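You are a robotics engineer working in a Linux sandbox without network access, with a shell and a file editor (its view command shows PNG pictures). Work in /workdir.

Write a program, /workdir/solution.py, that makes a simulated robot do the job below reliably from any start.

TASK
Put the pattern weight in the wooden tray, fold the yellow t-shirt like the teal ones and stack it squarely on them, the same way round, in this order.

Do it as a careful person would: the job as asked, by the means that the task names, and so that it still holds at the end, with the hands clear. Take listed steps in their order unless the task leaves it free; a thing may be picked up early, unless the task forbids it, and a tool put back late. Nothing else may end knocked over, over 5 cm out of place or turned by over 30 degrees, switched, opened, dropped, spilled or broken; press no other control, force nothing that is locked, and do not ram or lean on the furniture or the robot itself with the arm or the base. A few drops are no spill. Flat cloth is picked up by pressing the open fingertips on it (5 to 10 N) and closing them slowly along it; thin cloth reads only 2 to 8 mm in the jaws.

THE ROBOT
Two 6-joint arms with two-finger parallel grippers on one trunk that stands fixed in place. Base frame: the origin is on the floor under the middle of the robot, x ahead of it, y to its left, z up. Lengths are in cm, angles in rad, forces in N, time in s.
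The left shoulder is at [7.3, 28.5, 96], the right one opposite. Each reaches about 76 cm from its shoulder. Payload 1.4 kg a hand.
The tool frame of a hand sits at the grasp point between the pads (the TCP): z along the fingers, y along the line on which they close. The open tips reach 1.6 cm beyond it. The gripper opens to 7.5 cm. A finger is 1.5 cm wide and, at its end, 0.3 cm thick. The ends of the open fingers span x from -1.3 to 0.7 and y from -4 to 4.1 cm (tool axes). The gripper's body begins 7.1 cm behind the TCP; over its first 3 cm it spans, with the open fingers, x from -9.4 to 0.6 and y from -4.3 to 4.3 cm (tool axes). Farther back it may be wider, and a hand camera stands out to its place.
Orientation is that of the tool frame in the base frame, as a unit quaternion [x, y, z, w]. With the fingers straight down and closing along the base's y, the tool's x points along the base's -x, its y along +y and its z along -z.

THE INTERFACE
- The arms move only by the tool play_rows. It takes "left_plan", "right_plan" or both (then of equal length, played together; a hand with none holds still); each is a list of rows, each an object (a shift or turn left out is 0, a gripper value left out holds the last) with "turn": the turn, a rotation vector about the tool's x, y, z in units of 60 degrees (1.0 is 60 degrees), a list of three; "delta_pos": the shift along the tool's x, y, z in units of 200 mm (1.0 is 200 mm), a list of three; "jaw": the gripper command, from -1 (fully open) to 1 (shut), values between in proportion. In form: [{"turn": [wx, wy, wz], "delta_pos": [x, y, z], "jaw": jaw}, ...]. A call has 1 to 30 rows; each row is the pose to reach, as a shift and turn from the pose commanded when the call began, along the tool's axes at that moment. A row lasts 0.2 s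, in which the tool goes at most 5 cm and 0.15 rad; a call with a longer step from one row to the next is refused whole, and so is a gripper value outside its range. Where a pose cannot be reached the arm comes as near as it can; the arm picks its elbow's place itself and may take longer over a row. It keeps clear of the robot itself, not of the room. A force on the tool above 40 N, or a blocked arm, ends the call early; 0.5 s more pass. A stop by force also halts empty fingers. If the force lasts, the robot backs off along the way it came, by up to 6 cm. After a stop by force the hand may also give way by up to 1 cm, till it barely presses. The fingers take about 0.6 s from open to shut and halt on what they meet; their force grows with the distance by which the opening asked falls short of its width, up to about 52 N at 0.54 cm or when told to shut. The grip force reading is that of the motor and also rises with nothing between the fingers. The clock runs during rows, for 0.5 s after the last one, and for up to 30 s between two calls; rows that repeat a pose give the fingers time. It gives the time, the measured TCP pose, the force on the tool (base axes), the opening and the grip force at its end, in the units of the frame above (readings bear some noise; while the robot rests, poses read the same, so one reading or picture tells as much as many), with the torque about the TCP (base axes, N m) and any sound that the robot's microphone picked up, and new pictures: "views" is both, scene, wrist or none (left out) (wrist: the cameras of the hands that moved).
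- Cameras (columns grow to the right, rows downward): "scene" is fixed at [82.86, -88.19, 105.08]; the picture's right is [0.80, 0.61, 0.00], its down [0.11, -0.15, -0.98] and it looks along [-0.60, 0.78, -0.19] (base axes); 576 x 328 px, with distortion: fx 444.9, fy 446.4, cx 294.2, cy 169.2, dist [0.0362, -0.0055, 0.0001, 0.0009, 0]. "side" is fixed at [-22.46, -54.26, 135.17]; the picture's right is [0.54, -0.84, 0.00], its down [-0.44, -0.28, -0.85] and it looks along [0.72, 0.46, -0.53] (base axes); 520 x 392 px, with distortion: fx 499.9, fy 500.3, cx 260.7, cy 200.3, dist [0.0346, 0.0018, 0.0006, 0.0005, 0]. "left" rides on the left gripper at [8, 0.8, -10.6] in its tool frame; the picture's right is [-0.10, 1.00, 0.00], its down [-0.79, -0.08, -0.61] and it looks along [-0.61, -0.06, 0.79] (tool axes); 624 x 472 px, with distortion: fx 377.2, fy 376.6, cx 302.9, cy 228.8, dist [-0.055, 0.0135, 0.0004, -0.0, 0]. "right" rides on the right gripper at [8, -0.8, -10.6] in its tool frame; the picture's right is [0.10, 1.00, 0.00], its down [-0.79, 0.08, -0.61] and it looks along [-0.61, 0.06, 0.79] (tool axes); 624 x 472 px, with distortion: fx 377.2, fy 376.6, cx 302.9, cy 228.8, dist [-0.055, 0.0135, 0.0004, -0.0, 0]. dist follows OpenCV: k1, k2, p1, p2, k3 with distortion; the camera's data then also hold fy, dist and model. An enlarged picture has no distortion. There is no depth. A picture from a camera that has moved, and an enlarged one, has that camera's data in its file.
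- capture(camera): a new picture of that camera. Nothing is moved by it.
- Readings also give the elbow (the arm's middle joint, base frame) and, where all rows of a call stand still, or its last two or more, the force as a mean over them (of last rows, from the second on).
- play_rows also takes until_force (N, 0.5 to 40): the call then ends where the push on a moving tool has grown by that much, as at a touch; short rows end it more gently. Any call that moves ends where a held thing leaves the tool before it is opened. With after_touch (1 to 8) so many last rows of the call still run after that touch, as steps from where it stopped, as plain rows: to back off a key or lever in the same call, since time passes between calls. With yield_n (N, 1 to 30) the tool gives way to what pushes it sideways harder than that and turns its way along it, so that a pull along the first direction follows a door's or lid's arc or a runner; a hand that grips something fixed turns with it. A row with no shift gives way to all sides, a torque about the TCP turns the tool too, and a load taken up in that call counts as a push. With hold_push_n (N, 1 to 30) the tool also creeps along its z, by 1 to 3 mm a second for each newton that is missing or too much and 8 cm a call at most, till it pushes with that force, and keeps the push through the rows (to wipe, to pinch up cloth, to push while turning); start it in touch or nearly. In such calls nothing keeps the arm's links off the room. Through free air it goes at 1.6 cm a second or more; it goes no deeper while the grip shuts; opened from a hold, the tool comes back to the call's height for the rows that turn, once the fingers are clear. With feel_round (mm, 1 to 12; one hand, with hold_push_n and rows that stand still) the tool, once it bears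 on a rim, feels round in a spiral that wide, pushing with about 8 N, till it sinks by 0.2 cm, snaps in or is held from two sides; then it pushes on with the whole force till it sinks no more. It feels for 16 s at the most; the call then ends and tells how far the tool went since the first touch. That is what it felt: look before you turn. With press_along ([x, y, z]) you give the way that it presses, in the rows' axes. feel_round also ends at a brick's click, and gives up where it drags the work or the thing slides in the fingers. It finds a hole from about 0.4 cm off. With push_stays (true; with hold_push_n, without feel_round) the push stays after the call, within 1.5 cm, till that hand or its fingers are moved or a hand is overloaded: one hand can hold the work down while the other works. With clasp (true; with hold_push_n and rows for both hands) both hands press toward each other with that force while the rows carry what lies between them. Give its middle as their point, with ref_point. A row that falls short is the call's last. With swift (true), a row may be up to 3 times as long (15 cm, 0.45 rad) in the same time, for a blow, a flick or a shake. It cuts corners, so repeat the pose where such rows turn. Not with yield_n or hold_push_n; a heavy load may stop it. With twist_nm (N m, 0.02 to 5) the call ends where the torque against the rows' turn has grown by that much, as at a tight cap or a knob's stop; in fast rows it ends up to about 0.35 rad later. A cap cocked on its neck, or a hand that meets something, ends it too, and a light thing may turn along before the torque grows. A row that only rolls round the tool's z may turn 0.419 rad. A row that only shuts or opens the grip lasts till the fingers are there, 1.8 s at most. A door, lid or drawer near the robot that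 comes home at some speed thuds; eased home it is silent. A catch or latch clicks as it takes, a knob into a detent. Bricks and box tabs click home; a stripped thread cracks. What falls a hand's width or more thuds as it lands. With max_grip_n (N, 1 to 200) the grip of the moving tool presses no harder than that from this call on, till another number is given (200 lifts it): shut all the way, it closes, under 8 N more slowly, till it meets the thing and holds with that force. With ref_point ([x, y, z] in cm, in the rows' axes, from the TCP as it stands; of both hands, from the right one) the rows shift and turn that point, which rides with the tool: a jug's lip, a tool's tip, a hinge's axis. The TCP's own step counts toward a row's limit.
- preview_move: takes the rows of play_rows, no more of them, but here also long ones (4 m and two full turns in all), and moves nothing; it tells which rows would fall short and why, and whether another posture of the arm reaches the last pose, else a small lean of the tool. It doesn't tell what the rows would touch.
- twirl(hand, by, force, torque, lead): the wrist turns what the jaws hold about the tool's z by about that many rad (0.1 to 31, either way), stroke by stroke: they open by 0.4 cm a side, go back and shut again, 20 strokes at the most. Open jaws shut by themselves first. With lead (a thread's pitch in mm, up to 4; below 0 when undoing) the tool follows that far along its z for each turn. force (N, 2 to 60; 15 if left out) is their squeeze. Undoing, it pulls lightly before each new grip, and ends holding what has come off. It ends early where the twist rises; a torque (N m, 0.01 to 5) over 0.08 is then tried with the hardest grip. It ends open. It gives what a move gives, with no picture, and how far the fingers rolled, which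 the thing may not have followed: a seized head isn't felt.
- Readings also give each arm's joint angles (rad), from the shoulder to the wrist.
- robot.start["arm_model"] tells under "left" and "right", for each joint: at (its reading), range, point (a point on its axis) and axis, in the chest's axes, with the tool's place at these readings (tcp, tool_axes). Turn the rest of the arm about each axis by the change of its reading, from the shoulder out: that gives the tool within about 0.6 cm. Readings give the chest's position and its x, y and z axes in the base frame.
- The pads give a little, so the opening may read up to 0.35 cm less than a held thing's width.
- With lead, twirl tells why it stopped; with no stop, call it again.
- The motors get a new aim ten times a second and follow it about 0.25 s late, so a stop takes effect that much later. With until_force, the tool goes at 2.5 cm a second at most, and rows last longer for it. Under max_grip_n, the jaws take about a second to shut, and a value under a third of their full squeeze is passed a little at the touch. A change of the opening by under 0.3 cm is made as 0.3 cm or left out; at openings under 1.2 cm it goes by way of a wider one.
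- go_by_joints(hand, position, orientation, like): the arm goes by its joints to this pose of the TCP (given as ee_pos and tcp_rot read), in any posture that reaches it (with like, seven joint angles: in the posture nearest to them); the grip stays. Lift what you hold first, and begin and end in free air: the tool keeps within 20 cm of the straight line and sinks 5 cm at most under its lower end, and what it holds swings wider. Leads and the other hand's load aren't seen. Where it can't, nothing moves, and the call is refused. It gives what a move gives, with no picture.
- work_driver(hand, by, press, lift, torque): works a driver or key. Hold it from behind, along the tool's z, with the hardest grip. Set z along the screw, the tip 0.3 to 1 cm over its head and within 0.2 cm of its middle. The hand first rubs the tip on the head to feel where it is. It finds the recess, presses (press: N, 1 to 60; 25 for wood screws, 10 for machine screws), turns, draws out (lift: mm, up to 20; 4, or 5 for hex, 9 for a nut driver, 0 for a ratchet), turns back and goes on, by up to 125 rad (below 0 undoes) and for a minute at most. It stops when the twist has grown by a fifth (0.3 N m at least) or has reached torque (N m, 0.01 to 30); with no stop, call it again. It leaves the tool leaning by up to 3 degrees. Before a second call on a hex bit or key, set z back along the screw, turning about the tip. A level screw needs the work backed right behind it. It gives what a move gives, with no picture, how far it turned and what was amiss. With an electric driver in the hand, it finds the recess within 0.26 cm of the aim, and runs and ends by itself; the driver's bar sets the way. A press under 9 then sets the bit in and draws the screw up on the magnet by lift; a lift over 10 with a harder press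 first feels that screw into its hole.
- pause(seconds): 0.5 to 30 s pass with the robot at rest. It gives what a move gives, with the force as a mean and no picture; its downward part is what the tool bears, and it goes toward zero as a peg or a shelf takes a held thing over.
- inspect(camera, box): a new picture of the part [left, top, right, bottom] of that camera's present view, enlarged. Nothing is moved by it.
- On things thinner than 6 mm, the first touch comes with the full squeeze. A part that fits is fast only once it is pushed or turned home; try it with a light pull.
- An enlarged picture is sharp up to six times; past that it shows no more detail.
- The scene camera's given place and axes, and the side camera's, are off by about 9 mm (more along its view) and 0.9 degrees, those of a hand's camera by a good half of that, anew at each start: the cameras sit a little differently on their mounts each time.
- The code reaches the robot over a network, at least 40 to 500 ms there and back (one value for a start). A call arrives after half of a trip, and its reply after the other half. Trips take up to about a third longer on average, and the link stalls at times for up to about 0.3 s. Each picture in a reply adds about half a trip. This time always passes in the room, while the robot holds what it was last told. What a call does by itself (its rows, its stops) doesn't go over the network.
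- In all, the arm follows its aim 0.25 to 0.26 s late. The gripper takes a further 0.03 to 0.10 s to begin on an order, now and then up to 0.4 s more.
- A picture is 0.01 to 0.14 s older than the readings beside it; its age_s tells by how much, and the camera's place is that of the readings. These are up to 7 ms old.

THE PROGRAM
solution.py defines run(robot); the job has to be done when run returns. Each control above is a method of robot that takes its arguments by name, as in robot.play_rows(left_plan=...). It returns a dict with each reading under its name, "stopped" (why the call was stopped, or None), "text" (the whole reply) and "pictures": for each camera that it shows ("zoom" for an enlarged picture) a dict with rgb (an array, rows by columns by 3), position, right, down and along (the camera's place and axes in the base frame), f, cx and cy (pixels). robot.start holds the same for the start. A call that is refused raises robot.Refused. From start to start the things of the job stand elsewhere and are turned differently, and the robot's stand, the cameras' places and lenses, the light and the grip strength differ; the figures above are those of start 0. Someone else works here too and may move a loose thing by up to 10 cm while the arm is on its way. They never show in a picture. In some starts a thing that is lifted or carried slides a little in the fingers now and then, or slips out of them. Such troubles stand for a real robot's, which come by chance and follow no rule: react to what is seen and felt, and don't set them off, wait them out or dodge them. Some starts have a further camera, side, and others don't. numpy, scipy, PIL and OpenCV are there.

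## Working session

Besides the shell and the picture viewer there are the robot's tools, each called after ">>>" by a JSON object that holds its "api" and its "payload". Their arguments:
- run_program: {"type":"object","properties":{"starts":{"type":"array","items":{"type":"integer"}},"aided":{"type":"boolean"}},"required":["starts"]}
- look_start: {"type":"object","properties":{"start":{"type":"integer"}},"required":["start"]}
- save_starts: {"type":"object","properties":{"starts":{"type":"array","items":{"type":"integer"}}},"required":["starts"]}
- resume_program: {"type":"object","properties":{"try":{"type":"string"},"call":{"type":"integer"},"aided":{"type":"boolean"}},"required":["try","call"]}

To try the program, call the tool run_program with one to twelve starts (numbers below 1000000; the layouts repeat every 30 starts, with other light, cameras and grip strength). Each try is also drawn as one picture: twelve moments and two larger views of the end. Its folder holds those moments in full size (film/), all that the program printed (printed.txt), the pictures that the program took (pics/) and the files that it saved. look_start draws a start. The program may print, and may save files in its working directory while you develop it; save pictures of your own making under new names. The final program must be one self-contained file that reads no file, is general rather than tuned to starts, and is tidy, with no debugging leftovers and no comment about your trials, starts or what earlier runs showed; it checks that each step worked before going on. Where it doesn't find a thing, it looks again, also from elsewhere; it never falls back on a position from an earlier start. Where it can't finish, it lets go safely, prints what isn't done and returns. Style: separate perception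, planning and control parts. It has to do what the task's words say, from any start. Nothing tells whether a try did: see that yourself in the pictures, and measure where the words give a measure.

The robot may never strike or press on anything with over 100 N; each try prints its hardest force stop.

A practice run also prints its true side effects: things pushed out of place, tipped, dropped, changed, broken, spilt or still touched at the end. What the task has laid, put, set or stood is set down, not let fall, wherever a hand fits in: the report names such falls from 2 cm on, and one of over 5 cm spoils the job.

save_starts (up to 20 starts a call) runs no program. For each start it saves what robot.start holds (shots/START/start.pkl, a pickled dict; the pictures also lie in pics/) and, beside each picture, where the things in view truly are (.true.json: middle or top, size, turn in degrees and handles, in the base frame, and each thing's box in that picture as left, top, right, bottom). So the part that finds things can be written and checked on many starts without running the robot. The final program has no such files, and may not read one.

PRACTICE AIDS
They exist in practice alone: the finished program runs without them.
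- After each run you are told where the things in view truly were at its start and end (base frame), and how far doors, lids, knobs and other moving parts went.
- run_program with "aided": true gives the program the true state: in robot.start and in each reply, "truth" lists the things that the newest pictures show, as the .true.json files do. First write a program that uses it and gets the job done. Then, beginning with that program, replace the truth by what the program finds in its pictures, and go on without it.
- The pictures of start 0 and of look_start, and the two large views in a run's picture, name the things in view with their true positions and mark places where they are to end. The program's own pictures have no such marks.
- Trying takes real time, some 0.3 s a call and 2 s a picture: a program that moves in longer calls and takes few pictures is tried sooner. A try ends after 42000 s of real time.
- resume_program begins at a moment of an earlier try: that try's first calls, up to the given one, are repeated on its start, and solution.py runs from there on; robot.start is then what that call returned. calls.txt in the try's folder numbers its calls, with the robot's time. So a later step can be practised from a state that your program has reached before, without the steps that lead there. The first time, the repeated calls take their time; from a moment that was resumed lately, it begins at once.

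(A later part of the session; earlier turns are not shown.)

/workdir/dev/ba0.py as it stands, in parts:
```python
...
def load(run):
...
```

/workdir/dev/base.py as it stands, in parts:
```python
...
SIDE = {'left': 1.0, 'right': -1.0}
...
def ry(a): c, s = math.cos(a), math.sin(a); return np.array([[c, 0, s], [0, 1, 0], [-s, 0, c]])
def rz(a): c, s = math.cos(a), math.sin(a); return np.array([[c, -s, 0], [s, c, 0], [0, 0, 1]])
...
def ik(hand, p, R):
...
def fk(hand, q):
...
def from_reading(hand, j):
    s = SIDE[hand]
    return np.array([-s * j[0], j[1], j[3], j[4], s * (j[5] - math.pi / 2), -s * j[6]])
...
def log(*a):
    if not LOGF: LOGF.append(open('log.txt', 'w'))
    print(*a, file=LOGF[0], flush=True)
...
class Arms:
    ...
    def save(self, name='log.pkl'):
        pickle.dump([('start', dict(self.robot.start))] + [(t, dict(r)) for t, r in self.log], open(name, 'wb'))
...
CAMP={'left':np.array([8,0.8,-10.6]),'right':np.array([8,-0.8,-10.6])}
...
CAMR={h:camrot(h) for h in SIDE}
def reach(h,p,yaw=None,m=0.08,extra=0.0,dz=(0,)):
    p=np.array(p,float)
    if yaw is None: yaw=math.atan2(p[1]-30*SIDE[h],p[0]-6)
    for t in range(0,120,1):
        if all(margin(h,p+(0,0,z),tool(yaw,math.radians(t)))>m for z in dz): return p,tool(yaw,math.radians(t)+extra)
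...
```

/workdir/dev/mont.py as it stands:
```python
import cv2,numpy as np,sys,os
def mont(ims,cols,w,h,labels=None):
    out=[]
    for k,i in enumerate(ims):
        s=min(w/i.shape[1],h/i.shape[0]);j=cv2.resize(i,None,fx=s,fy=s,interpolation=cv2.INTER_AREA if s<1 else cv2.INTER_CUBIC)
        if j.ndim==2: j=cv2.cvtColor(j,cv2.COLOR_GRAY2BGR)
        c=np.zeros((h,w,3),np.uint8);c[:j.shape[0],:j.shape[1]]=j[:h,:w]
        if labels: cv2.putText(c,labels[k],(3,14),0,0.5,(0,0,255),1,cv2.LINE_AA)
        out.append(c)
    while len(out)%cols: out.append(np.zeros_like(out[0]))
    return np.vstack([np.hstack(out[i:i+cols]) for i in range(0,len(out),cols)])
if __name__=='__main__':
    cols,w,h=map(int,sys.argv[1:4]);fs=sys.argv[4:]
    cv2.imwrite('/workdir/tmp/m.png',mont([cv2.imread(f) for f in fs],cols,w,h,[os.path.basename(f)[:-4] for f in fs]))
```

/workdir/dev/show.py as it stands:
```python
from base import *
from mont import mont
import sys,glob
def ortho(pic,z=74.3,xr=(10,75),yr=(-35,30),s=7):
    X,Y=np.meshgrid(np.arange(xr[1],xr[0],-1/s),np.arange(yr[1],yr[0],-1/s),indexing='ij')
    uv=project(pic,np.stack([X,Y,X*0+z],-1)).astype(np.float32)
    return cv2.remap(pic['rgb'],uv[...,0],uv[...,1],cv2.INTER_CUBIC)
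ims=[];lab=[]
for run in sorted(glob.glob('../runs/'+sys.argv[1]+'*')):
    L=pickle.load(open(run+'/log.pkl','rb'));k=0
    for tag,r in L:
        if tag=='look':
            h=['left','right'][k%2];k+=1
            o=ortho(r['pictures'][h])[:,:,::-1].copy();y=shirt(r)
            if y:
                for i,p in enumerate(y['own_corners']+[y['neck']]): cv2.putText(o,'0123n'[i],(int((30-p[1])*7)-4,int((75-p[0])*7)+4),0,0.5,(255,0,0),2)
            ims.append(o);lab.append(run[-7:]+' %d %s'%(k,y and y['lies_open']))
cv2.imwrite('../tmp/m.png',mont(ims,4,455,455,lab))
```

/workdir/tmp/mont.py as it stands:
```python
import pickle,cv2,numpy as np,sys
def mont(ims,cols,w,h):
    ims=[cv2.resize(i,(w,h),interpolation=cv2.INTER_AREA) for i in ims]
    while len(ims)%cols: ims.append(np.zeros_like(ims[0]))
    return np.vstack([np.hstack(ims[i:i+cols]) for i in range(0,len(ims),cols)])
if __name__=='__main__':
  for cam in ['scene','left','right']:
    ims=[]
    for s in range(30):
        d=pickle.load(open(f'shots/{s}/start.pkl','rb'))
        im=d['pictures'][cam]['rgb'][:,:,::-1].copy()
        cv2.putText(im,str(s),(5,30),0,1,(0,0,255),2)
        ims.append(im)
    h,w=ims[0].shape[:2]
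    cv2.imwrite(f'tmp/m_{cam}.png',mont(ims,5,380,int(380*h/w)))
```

```bash
cd /workdir/dev; cat ba2.py | head -60; cat ba0.py; python3 show.py 006; cat ../shots/0/pics/*scene.true.json
```

```text
from base import *
from scipy.optimize._numdiff import approx_derivative
import sys
def axes(h,q):
    p,R,(s,e,j4,w)=fk(h,q)
    A=rz(q[0]);B=A@ry(q[1]+q[2]+q[3]-math.pi/2)
    ax=np.array([[0,0,1.],A[:,1],A[:,1],A[:,1],B[:,2],R[:,2]]);pt=np.array([[6,30*SIDE[h],96],s,e,j4,w,w])
    # gravity torque proxies
    masses=[((s+e)/2,1.2,1),((e+j4)/2,1.0,2),(j4,0.4,3),(w,0.4,4),(w+8*R[:,2]+1.5*R[:,0],0.7,5)]
    tau=np.array([sum(m*np.cross((c-pt[j])/100,[0,0,-9.81])@ax[j] for c,m,k in masses if k>=j) for j in range(6)])
    return ax,pt,tau
for s in (11,14,19):
    V,M=pickle.load(open(f'../tmp/ba{s}.pkl','rb'))
    rng=np.random.default_rng(0)
    I=[];J=[];A=[];B=[]
    for i,j,a,b in M:
        k=rng.permutation(len(a))[:25]
        I+=[i]*len(k);J+=[j]*len(k);A.append(a[k]);B.append(b[k])
    I=np.array(I);J=np.array(J);A=np.vstack(A);B=np.vstack(B);A=np.c_[A,np.ones(len(A))];B=np.c_[B,np.ones(len(B))]
    n=len(V);P=np.array([v['p'] for v in V]);R=np.array([v['R'] for v in V]);C=np.array([v['C'] for v in V]);c=np.array([v['c'] for v in V])
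    H=np.array([v['h']=='right' for v in V]).astype(int)
    G=[axes(v['h'],v['q']) for v in V];AX=np.array([g[0] for g in G]);PT=np.array([g[1] for g in G]);TAU=np.array([g[2] for g in G])
    SG=np.clip(np.array([v['dq'] for v in V])/0.02,-1,1)
    for name,sig in dict(mount=[0,0,0,1],off=[1,0,0,1],offb=[1,1,0,1],offg=[1,0,1,1],all=[1,1,1,1]).items():
        sg=np.tile(np.r_[[0.05*sig[0]]*6,[0.02*sig[1]]*6,np.array([0,.003,.005,.02,.02,.02])*sig[2],[0.05 if name=='mount' else 0.01]*3,[0.4]*3],2)
        def poses(x):
            x=(x*sg).reshape(2,24)[H]
            dq=x[:,:6]+x[:,6:12]*SG+x[:,12:18]*TAU
            Cc=R@Rot.from_rotvec(x[:,18:21]).as_matrix()@R.transpose(0,2,1)@C;cc=c+np.einsum('nij,nj->ni',R,x[:,21:]);pp=P
            for j in range(5,-1,-1):
                D=Rot.from_rotvec(AX[:,j]*dq[:,j:j+1]).as_matrix()
                Cc=D@Cc;cc=PT[:,j]+np.einsum('nij,nj->ni',D,cc-PT[:,j]);pp=PT[:,j]+np.einsum('nij,nj->ni',D,pp-PT[:,j])
            return Cc,cc,pp
        def res(x):
            Cc,cc,_=poses(x)
            a=np.einsum('nij,nj->ni',Cc[I],A);b=np.einsum('nij,nj->ni',Cc[J],B);t=cc[J]-cc[I]
            na=np.cross(t,a);nb=np.cross(t,b)
            return np.r_[(na*b).sum(1)/np.sqrt((na*na).sum(1)+(nb*nb).sum(1))*377,x]
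        x=np.zeros(48)
        for it in range(20):
            r=res(x);Jm=approx_derivative(res,x,method='2-point')
            sc=max(1,20*0.7**it);w=np.ones(len(r));w[:len(I)]=1/(1+(r[:len(I)]/sc)**2)/max(sc,0.7)**2/10
            x-=np.linalg.solve(Jm.T@(Jm*w[:,None]),Jm.T@(w*r))
        print(s,name,'med res %.2f'%np.median(np.abs(res(x)[:len(I)])))
        if name in('all','offb'):
            X=(x*sg).reshape(2,8,3);X[:,:7]*=57.3
            for k in range(2): print('   off',X[k,:2].ravel(),'bl',X[k,2:4].ravel(),'g',X[k,4:6].ravel(),'mount',X[k,6:].ravel(),'tcp',(poses(x)[2]-P)[H==k].mean(0),(poses(x)[2]-P)[H==k].std(0))
from base import *
import sys,itertools
from scipy.optimize import least_squares
from scipy.sparse import lil_matrix
def undist(pic,uv):
    K=np.array([[pic['f'],0,pic['cx']],[0,pic.get('fy',pic['f']),pic['cy']],[0,0,1]])
    return cv2.undistortPoints(np.asarray(uv,float).reshape(-1,1,2),K,np.asarray(pic.get('dist',np.zeros(5)),float)).reshape(-1,2)
def load(run):
    L=pickle.load(open(run+'/log.pkl','rb'));V=[];prev={}
    for tag,r in L:
        if tag=='pose':
            (h,pic),=r['pictures'].items()
            C=np.stack([pic['right'],pic['down'],pic['along']],1);U,_,W=np.linalg.svd(C)
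            q=from_reading(h,r[h+'_joint angles'])
            V.append(dict(h=h,pic=pic,C=U@W,c=np.array(pic['position']),p=np.array(r[h+'_ee_pos']),R=Rot.from_quat(r[h+'_tcp_rot']).as_matrix(),q=q,dq=q-prev[h],truth=r['truth']))
        for h in SIDE: prev[h]=from_reading(h,r[h+'_joint angles'])
    return V,L
def feats(V):
    sift=cv2.SIFT_create(nfeatures=2500,contrastThreshold=0.012)
    for h in SIDE:
        g=np.median([v['pic']['rgb'].max(2) for v in V if v['h']==h],0)
        m=(g<95).astype(np.uint8);m=cv2.dilate(m,np.ones((15,15)))
        for v in V:
            if v['h']!=h: continue
            im=cv2.cvtColor(v['pic']['rgb'],cv2.COLOR_RGB2GRAY)
            k,d=sift.detectAndCompute(im,(1-m)*255)
            v['uv']=np.array([x.pt for x in k]);v['n']=undist(v['pic'],v['uv']);v['d']=np.sqrt(d/d.sum(1,keepdims=True))
def tracks(V):
    bf=cv2.BFMatcher();M=[]
    for i,j in itertools.combinations(range(len(V)),2):
        a,b=V[i],V[j]
        m=[x for x,y in bf.knnMatch(a['d'],b['d'],k=2) if x.distance<0.75*y.distance]
        if len(m)<12: continue
        ia=np.array([x.queryIdx for x in m]);ib=np.array([x.trainIdx for x in m])
        # prior gate
        ra=np.c_[a['n'][ia],np.ones(len(m))]@a['C'].T;rb=np.c_[b['n'][ib],np.ones(len(m))]@b['C'].T
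        Pa=a['c']+ra*((75-a['c'][2])/ra[:,2])[:,None];Pb=b['c']+rb*((75-b['c'][2])/rb[:,2])[:,None]
        ok=(np.linalg.norm(Pa-Pb,axis=1)<14)&(ra[:,2]<-0.2)&(rb[:,2]<-0.2)
        if ok.sum()<12: continue
        ia,ib=ia[ok],ib[ok]
        E,inl=cv2.findEssentialMat(a['n'][ia],b['n'][ib],np.eye(3),cv2.RANSAC,0.999,1.0/377)
        if inl is None or inl.sum()<10: continue
        inl=inl.ravel()>0
        M.append((i,j,a['n'][ia[inl]],b['n'][ib[inl]]))
    return M
if __name__=='__main__':
  for s in (11,14,19):
    V,L=load(f'../runs/005_start{s}');feats(V);M=tracks(V)
    cnt=np.zeros(len(V),int)
    for i,j,a,b in M: cnt[i]+=len(a);cnt[j]+=len(a)
    print(s,len(M),cnt)
    for v in V: v.pop('d')
    pickle.dump((V,M),open(f'../tmp/ba{s}.pkl','wb'))
{"time_s": 0.0, "things": [{"name": "pattern weight", "centre": [53.4, -35.1, 75.8], "size": [4.8, 4.8, 3.6], "yaw": -31.0, "tilt": 0, "foot_top_z": [74.0, 77.6], "box": [335, 272, 369, 307]}, {"name": "wooden tray", "top": [50.0, 12.5, 74.5], "size": [10.6, 17.6], "yaw": 90.0}, {"name": "yellow t-shirt", "centre": [52.6, -12.9, 76.4], "corners": [[45.4, -6.8, 74.2], [46.2, -20.1, 78.0], [62.2, -22.2, 74.4], [57.8, -1.8, 74.2]], "top_z": 81.0, "own_corners": [[51.4, -10.4, 74.2], [48.3, -5.1, 74.3], [50.5, -4.7, 74.4], [57.0, -18.6, 74.1]], "lies_open": 0.26, "neck": [56.0, -1.4, 74.2], "box": [359, 210, 457, 282]}, {"name": "wooden tray", "centre": [50.0, 12.5, 75.1], "size": [12.0, 19.0, 2.2], "yaw": -90.0, "tilt": 0, "foot_top_z": [74.0, 76.2], "box": [394, 197, 492, 231]}, {"name": "folded teal t-shirt", "centre": [55.7, -61.7, 77.0], "size": [18.0, 19.9, 2.0], "yaw": -116.0, "tilt": 0, "foot_top_z": [76.0, 78.1], "box": [177, 321, 290, 339]}, {"name": "folded teal t-shirt", "centre": [55.9, -61.5, 75.0], "size": [18.0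, 19.9, 2.0], "yaw": -119.0, "tilt": 0, "foot_top_z": [73.7, 76.2]}]}
```

View /workdir/tmp/m.png

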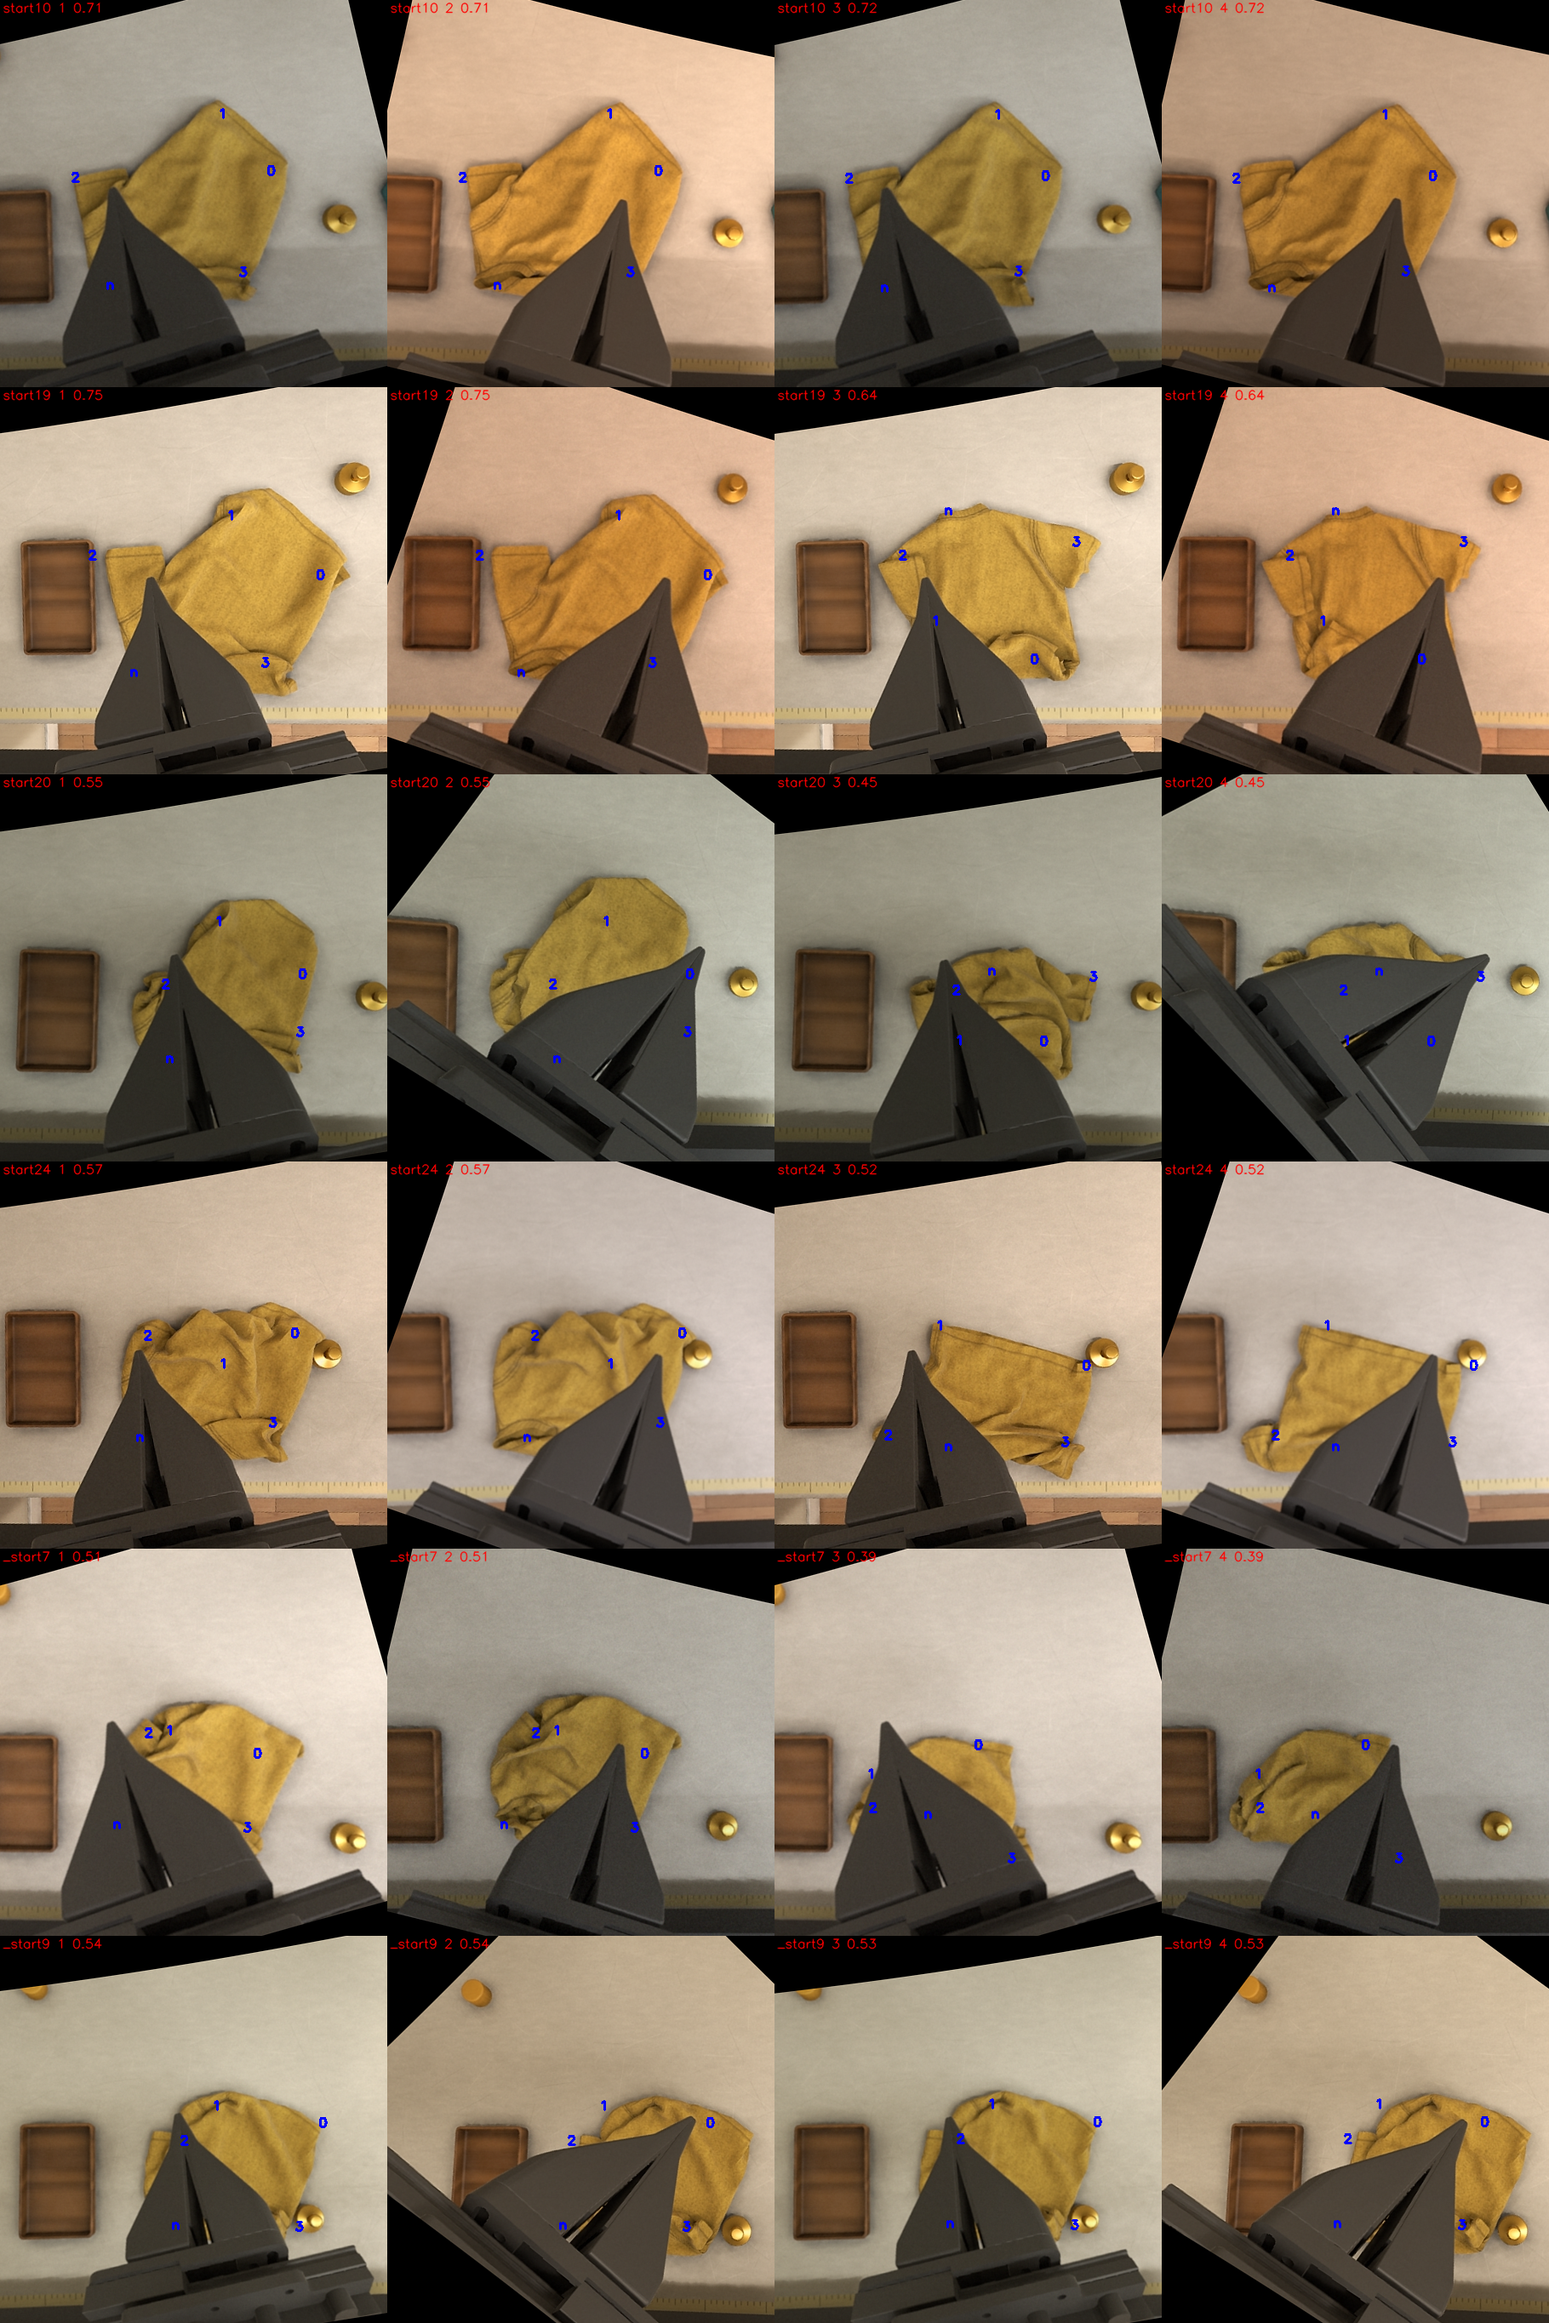

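View /workdir/start0/pics/000_side.png

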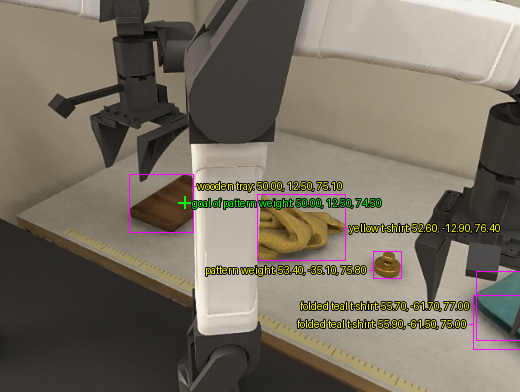

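```bash
cd /workdir/dev; cat > lay.py <<'E'
from base import *
import glob
LAY={}
for k in range(30):
    th={}
    for f in glob.glob(f'/workdir/shots/{k}/pics/*.true.json'):
        for t in json.load(open(f))['things']:
            if 'centre' in t:
                n=t['name']
                if 'teal' in n and t['centre'][2]<76: n='teal0'
                th[n]=t
    LAY[k]=th
if __name__=='__main__':
  for k,th in LAY.items():
    s=pickle.load(open(f'/workdir/shots/{k}/start.pkl','rb'))
    g=lambda n:np.array(th[n]['centre'][:2]) if n in th else np.array([np.nan]*2)
    w,t,p,y=g('pattern weight'),g('wooden tray'),g('folded teal t-shirt'),g('yellow t-shirt')
    d=lambda q,h:np.linalg.norm(q-(6,30*SIDE[h]))
    e=[np.abs(fk(h,from_reading(h,s[h+'_joint angles']))[0]-s[h+'_ee_pos']).max() for h in SIDE]
    print(k,'tray',t,'w',w,'pile',p,th.get('folded teal t-shirt',{}).get('yaw',np.nan)+90,'Y',y,'| L w %.0f t %.0f R w %.0f t %.0f p %.0f'%(d(w,'left'),d(t,'left'),d(w,'right'),d(t,'right'),d(p,'right')),np.round(s['chest position'],1),np.round(e,2))
E
python3 lay.py; python3 - <<'E'
import pickle
s=pickle.load(open('/workdir/shots/3/start.pkl','rb'))
print(s.keys());print(s['arm_model']['left']);print({k:v for k,v in s['pictures']['left'].items() if k!='rgb'})
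E
```

```text
0 tray [50.  12.5] w [ 53.4 -35.1] pile [ 55.7 -61.7] -26.0 Y [ 52.6 -12.9] | L w 81 t 47 R w 48 t 61 p 59 [-0.  0. 96.] [0.04 0.03]
1 tray [45.  17.5] w [ 47.6 -24.8] pile [nan nan] nan Y [48.  -8.1] | L w 69 t 41 R w 42 t 61 p nan [-0. -0. 96.] [0.05 0.03]
2 tray [45.  17.5] w [ 36.9 -20.4] pile [ 41.6 -48.9] 19.0 Y [ 53.7 -11.4] | L w 59 t 41 R w 32 t 61 p 40 [-0.  0. 96.] [0.03 0.04]
3 tray [45.  17.5] w [ 44.4 -28.2] pile [ 42.9 -51.4] 34.0 Y [51.2 -7. ] | L w 70 t 41 R w 38 t 61 p 43 [ 0.  0. 96.] [0.03 0.04]
4 tray [15.9 47.7] w [56.9 30.9] pile [nan nan] nan Y [35.7 31.7] | L w 51 t 20 R w 79 t 78 p nan [ 0. -0. 96.] [0.05 0.03]
5 tray [55.  22.5] w [ 50.4 -22.7] pile [ 53.6 -52.8] 28.0 Y [57.3 -4.3] | L w 69 t 50 R w 45 t 72 p 53 [-0.  0. 96.] [0.01 0.04]
6 tray [50.  32.5] w [48.9 -9.1] pile [ 51.3 -36.9] -36.0 Y [55.1  7. ] | L w 58 t 44 R w 48 t 76 p 46 [-0.  0. 96.] [0.03 0.07]
7 tray [35.  27.5] w [ 27.9 -25.6] pile [ 37.3 -49. ] 37.0 Y [35.6 -0.3] | L w 60 t 29 R w 22 t 64 p 37 [ 0.  0. 96.] [0.02 0.02]
8 tray [45.  12.5] w [ 53.2 -32.5] pile [ 55.9 -57.2] -6.0 Y [ 41.2 -18.2] | L w 78 t 43 R w 47 t 58 p 57 [-0.  0. 96.] [0.02 0.03]
9 tray [35.  17.5] w [ 27.4 -25.1] pile [ 40.6 -59.6] 26.0 Y [35.4 -7.8] | L w 59 t 32 R w 22 t 56 p 46 [-0. -0. 96.] [0.01 0.03]
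10 tray [35.  27.5] w [ 37.5 -26.8] pile [ 37.8 -44.9] 17.0 Y [40.2 -7.5] | L w 65 t 29 R w 32 t 64 p 35 [ 0. -0. 96.] [0.05 0.01]
11 tray [50.  22.5] w [ 48.1 -22.6] pile [ 49.6 -43.9] -1.0 Y [46.4 -7.7] | L w 67 t 45 R w 43 t 68 p 46 [ 0.  0. 96.] [0.01 0.02]
12 tray [45.  17.5] w [ 34.6 -21.9] pile [ 51.2 -44. ] 37.0 Y [52.1 -7.2] | L w 59 t 41 R w 30 t 61 p 47 [-0.  0. 96.] [0.04 0.02]
13 tray [55.  17.5] w [ 39.6 -22. ] pile [ 54.1 -44. ] 25.0 Y [56.8 -6.1] | L w 62 t 51 R w 35 t 68 p 50 [-0.  0. 96.] [0.06 0.01]
14 tray [50.  22.5] w [ 52.7 -23.7] pile [ 49. -45.] 29.0 Y [49.8 -4.9] | L w 71 t 45 R w 47 t 68 p 46 [-0.  0. 96.] [0.02 0.04]
15 tray [45.  22.5] w [ 37.9 -25.5] pile [ 46.2 -53.2] 30.0 Y [ 41.9 -11.3] | L w 64 t 40 R w 32 t 65 p 46 [-0.  0. 96.] [0.05 0.01]
16 tray [50.  27.5] w [ 35.1 -23.3] pile [nan nan] nan Y [46.1 -3. ] | L w 61 t 44 R w 30 t 72 p nan [-0.  0. 96.] [0.01 0.03]
17 tray [65.4  1.8] w [ 33.3 -19.8] pile [ 27.6 -53.8] -6.0 Y [ 47.7 -18.1] | L w 57 t 66 R w 29 t 67 p 32 [ 0.  0. 96.] [0.04 0.03]
18 tray [50.  12.5] w [ 49.3 -38.7] pile [nan nan] nan Y [ 53.  -20.6] | L w 81 t 47 R w 44 t 61 p nan [-0. -0. 96.] [0.01 0.03]
19 tray [40.  22.5] w [ 58.  -25.7] pile [ 49.5 -50.2] 5.0 Y [45.9 -5. ] | L w 76 t 35 R w 52 t 63 p 48 [ 0.  0. 96.] [0.02 0.05]
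20 tray [35.  17.5] w [ 38.7 -33.4] pile [ 42.  -55.5] -11.0 Y [39.4 -9.4] | L w 71 t 32 R w 33 t 56 p 44 [-0. -0. 96.] [0.05 0.03]
21 tray [45.  27.5] w [ 31. -17.] pile [ 47.7 -47.8] -7.0 Y [48.7  0.9] | L w 53 t 39 R w 28 t 69 p 45 [-0. -0. 96.] [0.03 0.04]
22 tray [45.  17.5] w [ 57.6 -27.9] pile [ 48.8 -56.2] 39.0 Y [49.3 -9.4] | L w 78 t 41 R w 52 t 61 p 50 [ 0.  0. 96.] [0.02 0.02]
23 tray [15.9 47.7] w [34.7  9.2] pile [nan nan] nan Y [35.7 27.2] | L w 35 t 20 R w 49 t 78 p nan [ 0.  0. 96.] [0.04 0.01]
24 tray [40.  22.5] w [ 42.3 -24.1] pile [ 45.9 -51.3] 23.0 Y [43.2 -4.5] | L w 65 t 35 R w 37 t 63 p 45 [-0.  0. 96.] [0.03 0.03]
25 tray [45.  22.5] w [ 36.4 -32.6] pile [nan nan] nan Y [53.9 -4.4] | L w 70 t 40 R w 31 t 65 p nan [-0.  0. 96.] [0.05 0.04]
26 tray [50.  22.5] w [ 37.7 -26. ] pile [ 54.3 -52.5] 12.0 Y [51.4 -0.3] | L w 64 t 45 R w 32 t 68 p 53 [ 0. -0. 96.] [0.04 0.03]
27 tray [55.  37.5] w [ 41.7 -13.5] pile [ 56.9 -31.7] -25.0 Y [59.3  6.5] | L w 56 t 50 R w 39 t 83 p 51 [-0.  0. 96.] [0.04 0.02]
28 tray [50.  12.5] w [ 56.6 -38.8] pile [ 47.8 -57.6] 12.0 Y [ 56.9 -11.8] | L w 85 t 47 R w 51 t 61 p 50 [ 0. -0. 96.] [0.04 0.04]
29 tray [50.  17.5] w [ 54.9 -30.9] pile [ 43.7 -55.6] 12.0 Y [60.3 -8.5] | L w 78 t 46 R w 49 t 65 p 46 [-0. -0. 96.] [0.03 0.05]
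dict_keys(['stopped', 'text', 'time_s', 'left_ee_pos', 'left_tcp_rot', 'left_ft_force', 'left_torque', 'left_gripper_width', 'left_grasp_force', 'left_joint angles', 'left_elbow', 'right_ee_pos', 'right_tcp_rot', 'right_ft_force', 'right_torque', 'right_gripper_width', 'right_grasp_force', 'right_joint angles', 'right_elbow', 'chest position', 'chest axes', 'pictures', 'arm_model'])
{'at': [0.78802, 0.32079, 0.0, 1.47655, 1.33465, 1.58005, 0.77877], 'range': [[-2.58309, 3.01942], [-1.53589, 2.05949], [0.0, 0.0], [0.03491, 3.05433], [-1.53589, 1.53589], [0.03491, 3.10669], [-2.05949, 2.05949]], 'point': [[6.0, 30.0, -4.09], [7.41, 28.58, 0.0], [7.41, 28.58, 0.0], [13.28, 22.68, 25.05], [31.07, 4.8, 25.4], [33.91, 1.95, 18.04], [31.17, 4.75, 14.47]], 'axis': [[0.0, 0.0, -1.0], [0.7089, 0.7053, 0.0], [0.0, 0.0, 0.0], [0.7089, 0.7053, 0.0], [0.7089, 0.7053, 0.0], [0.7053, -0.7089, 0.0096], [-0.0133, 0.0003, 0.9999]], 'slides': [False, False, False, False, False, False, False], 'tcp': [26.94, 4.79, 1.31], 'tool_axes': [[-0.9999, 0.0091, -0.0133], [0.0091, 1.0, -0.0002], [0.0133, -0.0003, -0.9999]]}
{'position': array([ 18.88,   5.61, 107.73]), 'right': array([1.060e-01, 9.944e-01, 7.000e-04]), 'down': array([ 0.778 , -0.0833,  0.6228]), 'along': array([ 0.6194, -0.0654, -0.7824]), 'f': 377.2, 'cx': 302.9, 'cy': 228.8, 'fy': 376.6, 'dist': array([-0.055 ,  0.0135,  0.0004, -0.    ,  0.    ]), 'model': 'radial', 'age_s': 0.051}
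```

```bash
cd /workdir/dev; cat > sv0.py <<'E'
from base import *
from mont import mont
L=pickle.load(open('../runs/005_start11/log.pkl','rb'))
ims=[]
for s in (11,14,19):
  L=pickle.load(open(f'../runs/005_start{s}/log.pkl','rb'))
  for h in SIDE:
    P=[r['pictures'][h]['rgb'] for t,r in L if t=='pose' and h in r['pictures']]
    ims.append(np.median(P,0).astype(np.uint8)[:,:,::-1].copy())
    print([r[h+'_gripper_width'] for t,r in L if t=='pose' and h in r['pictures']][:3])
cv2.imwrite('../tmp/m.png',mont(ims,3,520,393,['']*6))
np.save('../tmp/gmask.npy',np.array([i.max(2)<95 for i in ims[:2]]))
E
python3 sv0.py; cat mont.py
```

```text
[7.51, 7.51, 7.51]
[7.51, 7.51, 7.51]
[7.49, 7.49, 7.49]
[7.49, 7.49, 7.49]
[7.5, 7.5, 7.5]
[7.5, 7.5, 7.5]
import cv2,numpy as np,sys,os
def mont(ims,cols,w,h,labels=None):
    out=[]
    for k,i in enumerate(ims):
        s=min(w/i.shape[1],h/i.shape[0]);j=cv2.resize(i,None,fx=s,fy=s,interpolation=cv2.INTER_AREA if s<1 else cv2.INTER_CUBIC)
        if j.ndim==2: j=cv2.cvtColor(j,cv2.COLOR_GRAY2BGR)
        c=np.zeros((h,w,3),np.uint8);c[:j.shape[0],:j.shape[1]]=j[:h,:w]
        if labels: cv2.putText(c,labels[k],(3,14),0,0.5,(0,0,255),1,cv2.LINE_AA)
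        out.append(c)
    while len(out)%cols: out.append(np.zeros_like(out[0]))
    return np.vstack([np.hstack(out[i:i+cols]) for i in range(0,len(out),cols)])
if __name__=='__main__':
    cols,w,h=map(int,sys.argv[1:4]);fs=sys.argv[4:]
    cv2.imwrite('/workdir/tmp/m.png',mont([cv2.imread(f) for f in fs],cols,w,h,[os.path.basename(f)[:-4] for f in fs]))
```

View /workdir/tmp/m.png

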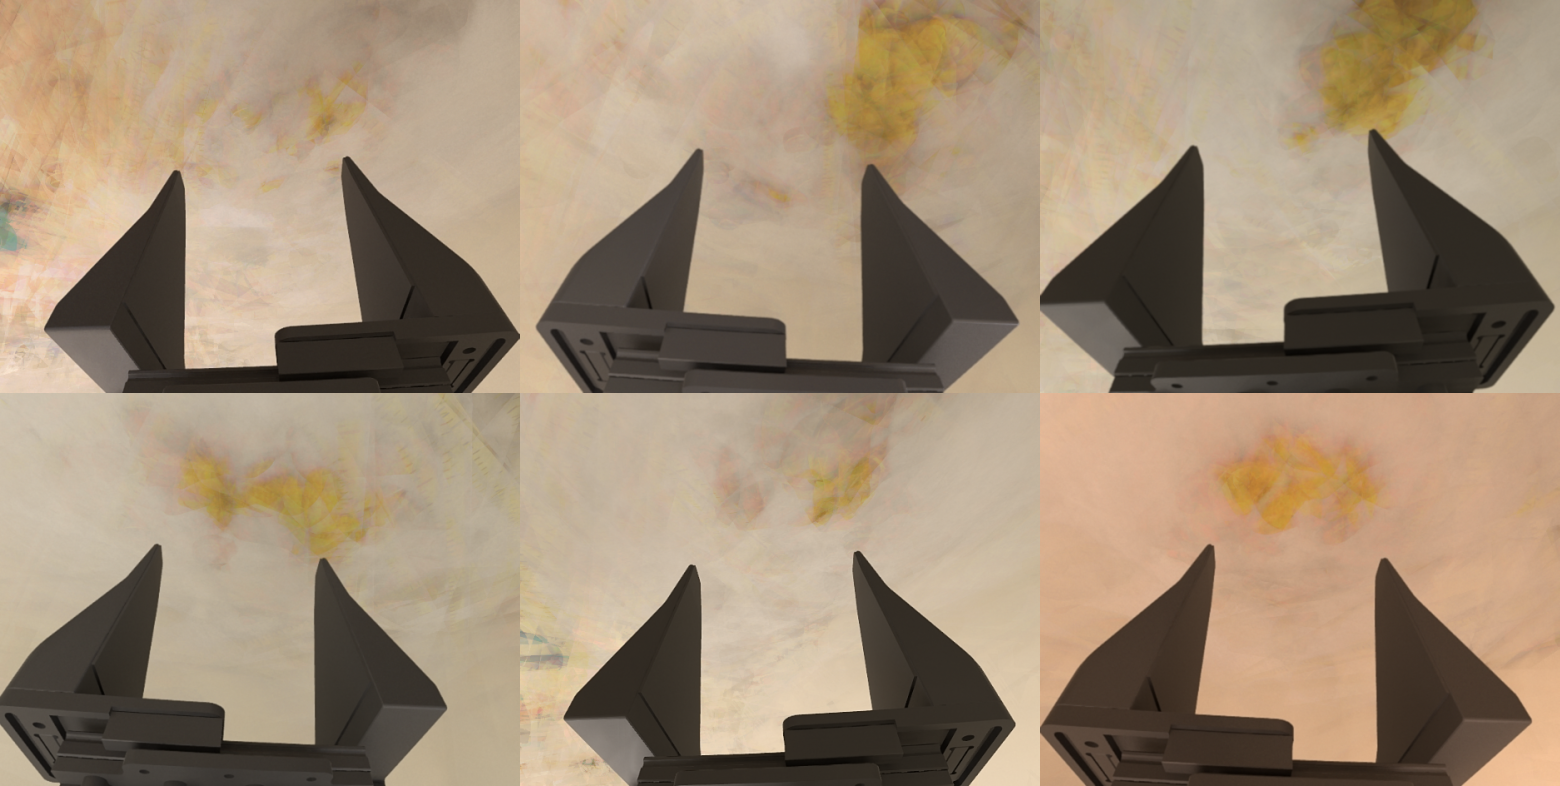

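```bash
cd /workdir/dev; cat > sv1.py <<'E'
from base import *
import itertools
G=np.load('../tmp/gmask.npy');G={h:cv2.dilate(G[i].astype(np.uint8),np.ones((21,21))) for i,h in enumerate(SIDE)}
X,Y=np.meshgrid(np.arange(14,84,3.),np.arange(-76,62,3.),indexing='ij');P=np.stack([X,Y,X*0+74],-1).reshape(-1,3)
W=((P[:,0]>20)&(P[:,0]<76)&(P[:,1]>-74)&(P[:,1]<48))*1.0+((P[:,0]<30)&(P[:,1]>30))*0.6+0.15
def seen(h,p,R):
    c=p+R@CAMP[h];C=R@CAMR[h];d=(P-c)@C
    u=303+377*d[:,0]/np.maximum(d[:,2],1e-3);v=229+377*d[:,1]/np.maximum(d[:,2],1e-3)
    ok=(d[:,2]>0)&(u>5)&(u<619)&(v>5)&(v<467)
    ok[ok]=G[h][v[ok].astype(int),u[ok].astype(int)]==0
    st=(c[2]-74)/np.linalg.norm(P-c,axis=1)
    return ok*np.clip((st-0.5)/0.35,0,1)
def axes(h,q):
    p,R,(s,e,j4,w)=fk(h,q)
    A=rz(q[0]);B=A@ry(q[1]+q[2]+q[3]-math.pi/2)
    return np.array([[0,0,1.],A[:,1],A[:,1],A[:,1],B[:,2],R[:,2]]),np.array([[6,30*SIDE[h],96],s,e,j4,w,w])
def jac(h,q,pt):
    ax,p0=axes(h,q);p,R,_=fk(h,q)
    Jr=np.c_[ax.T,R,np.zeros((3,3))];Jt=np.c_[np.cross(ax,pt-p0).T,np.zeros((3,3)),np.eye(3)]
    return Jr,Jt
for h in SIDE:
    C=[]
    for az,q2,q3,q4,psi,rho in itertools.product(range(-40,81,10),(0,20,40,55),(40,55,70,85,100),(40,60,80),(-60,-40,-20,0,20,40,60),(-105,-70,-35,0,35,70,105)):
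        s=SIDE[h];q=np.radians([-s*az,q2,q3,q4,psi*s,rho*s]);p,R,(sh,e,j4,w)=fk(h,q)
        c=p+R@CAMP[h];al=(R@CAMR[h])[:,2]
        pts=np.array([p,c,w,j4,e,p+R@(0,9,-10),p+R@(0,-9,-10)])
        if al[2]>-0.75 or pts[:,2].min()<91 or pts[:,0].max()>62 or pts[[0,1,5,6],0].min()<17 or pts[:,1].max()>36 or (pts[[0,1,5,6],1]*s).min()<-8: continue
        C.append(((az,q2,q3,q4,psi,rho),q,seen(h,p,R),c,p))
    print(h,len(C));S=np.array([c[2] for c in C])
    Js=[jac(h,c[1],c[3]) for c in C];Js=np.array([np.r_[a/0.002,b/0.12] for a,b in Js])
    T=[jac(h,ik(h,*reach(h,(x,y,76),yaw)),np.array([x,y,76]))[1] for x,y,yaw in[(35,10*SIDE[h],0),(55,15*SIDE[h],None),(45,0,None),(40,40*SIDE[h],None)]]
    T=np.vstack(T)/0.1
    cnt=np.zeros(len(P));H=np.diag(1/np.array([0.05]*6+[0.01]*3+[2]*3)**2)
    for k in range(10):
        cov=((np.exp(-cnt*1.3)-np.exp(-(cnt+S)*1.3))@W)/W.sum()
        inf=np.einsum('nij,nik->njk',Js,Js)*np.clip((S@W)/200,0,1)[:,None,None]
        tr=np.einsum('ij,njk,ik->n',T,np.linalg.inv(H+inf),T);t0=np.trace(T@np.linalg.inv(H)@T.T)
        sc=cov+0.08*(np.linalg.slogdet(H+inf)[1]-np.linalg.slogdet(H)[1])/4
        i=sc.argmax();cnt+=S[i];H=H+inf[i];print(C[i][0],'cam',C[i][3].round(),'tcp',C[i][4].round(),'cov %.2f'%cov[i],'err',np.sqrt(tr[i]/4)*0.1)
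    cv2.imwrite(f'../tmp/cov_{h}.png',np.clip(cnt.reshape(X.shape)[::-1,::-1]*80,0,255))
E
python3 sv1.py; python3 mont.py 2 460 240 ../tmp/cov_left.png ../tmp/cov_right.png
```

```text
left 1800
(70, 0, 70, 80, 40, 105) cam [ 28.   7. 135.] tcp [ 30.   4. 122.] cov 0.41 err 1.6059805853300024
(10, 20, 40, 80, -60, -105) cam [ 35.  13. 140.] tcp [ 40.   7. 130.] cov 0.17 err 0.4564319384254238
(80, 0, 85, 80, 60, 105) cam [ 22.   3. 131.] tcp [ 28.   3. 119.] cov 0.15 err 0.35150229558849455
(-10, 0, 100, 80, -20, -105) cam [ 38.  22. 115.] tcp [ 36.  25. 102.] cov 0.06 err 0.21556213280778463
(40, 20, 40, 80, -40, -105) cam [ 23.  -2. 137.] tcp [ 29.  -7. 126.] cov 0.06 err 0.19631661323618418
(20, 0, 100, 80, 40, 70) cam [ 33.  34. 120.] tcp [ 35.  34. 107.] cov 0.04 err 0.17695488728068076
(80, 0, 55, 80, 40, 105) cam [ 23.   8. 141.] tcp [ 25.   1. 130.] cov 0.03 err 0.16011486222328342
(20, 20, 40, 80, -60, -105) cam [ 31.   9. 140.] tcp [ 36.   2. 130.] cov 0.02 err 0.1524071082543702
(60, 20, 100, 80, 60, 35) cam [ 26.  13. 114.] tcp [ 33.  14. 102.] cov 0.01 err 0.13183445591128518
(-10, 0, 100, 60, -20, -105) cam [ 40.  22. 117.] tcp [ 43.  27. 104.] cov 0.01 err 0.12032732515608438
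right 3572
(80, 0, 85, 80, 60, 105) cam [ 22.  -3. 131.] tcp [ 28.  -3. 119.] cov 0.36 err 1.5989565115869278
(-10, 0, 70, 80, -60, -105) cam [ 33. -23. 138.] tcp [ 38. -19. 127.] cov 0.18 err 0.5483830193879198
(-40, 20, 55, 80, 0, 105) cam [ 31. -66. 122.] tcp [ 37. -62. 112.] cov 0.14 err 0.40267268670519646
(-40, 0, 100, 80, -60, -105) cam [ 36. -40. 124.] tcp [ 38. -36. 112.] cov 0.08 err 0.24440163370498263
(80, 0, 55, 80, 40, 105) cam [ 23.  -8. 141.] tcp [ 25.  -1. 130.] cov 0.07 err 0.20540027235723418
(-40, 0, 85, 80, -20, -105) cam [ 38. -39. 123.] tcp [ 37. -44. 110.] cov 0.06 err 0.19951976312872333
(40, 20, 40, 80, -40, -105) cam [ 23.   2. 137.] tcp [ 29.   7. 126.] cov 0.03 err 0.17104266384254027
(20, 20, 100, 60, 60, 70) cam [ 40. -30. 114.] tcp [ 43. -34. 102.] cov 0.02 err 0.13295655431674108
(-30, 0, 55, 80, 20, 105) cam [ 24. -55. 138.] tcp [ 31. -56. 127.] cov 0.01 err 0.124715480043916
(80, 0, 100, 80, 40, 105) cam [ 24.  -2. 120.] tcp [ 25.  -5. 107.] cov 0.01 err 0.11646992560534164[ WARN:0@2.379] global loadsave.cpp:1063 imwrite_ Unsupported depth image for selected encoder is fallbacked to CV_8U.
```

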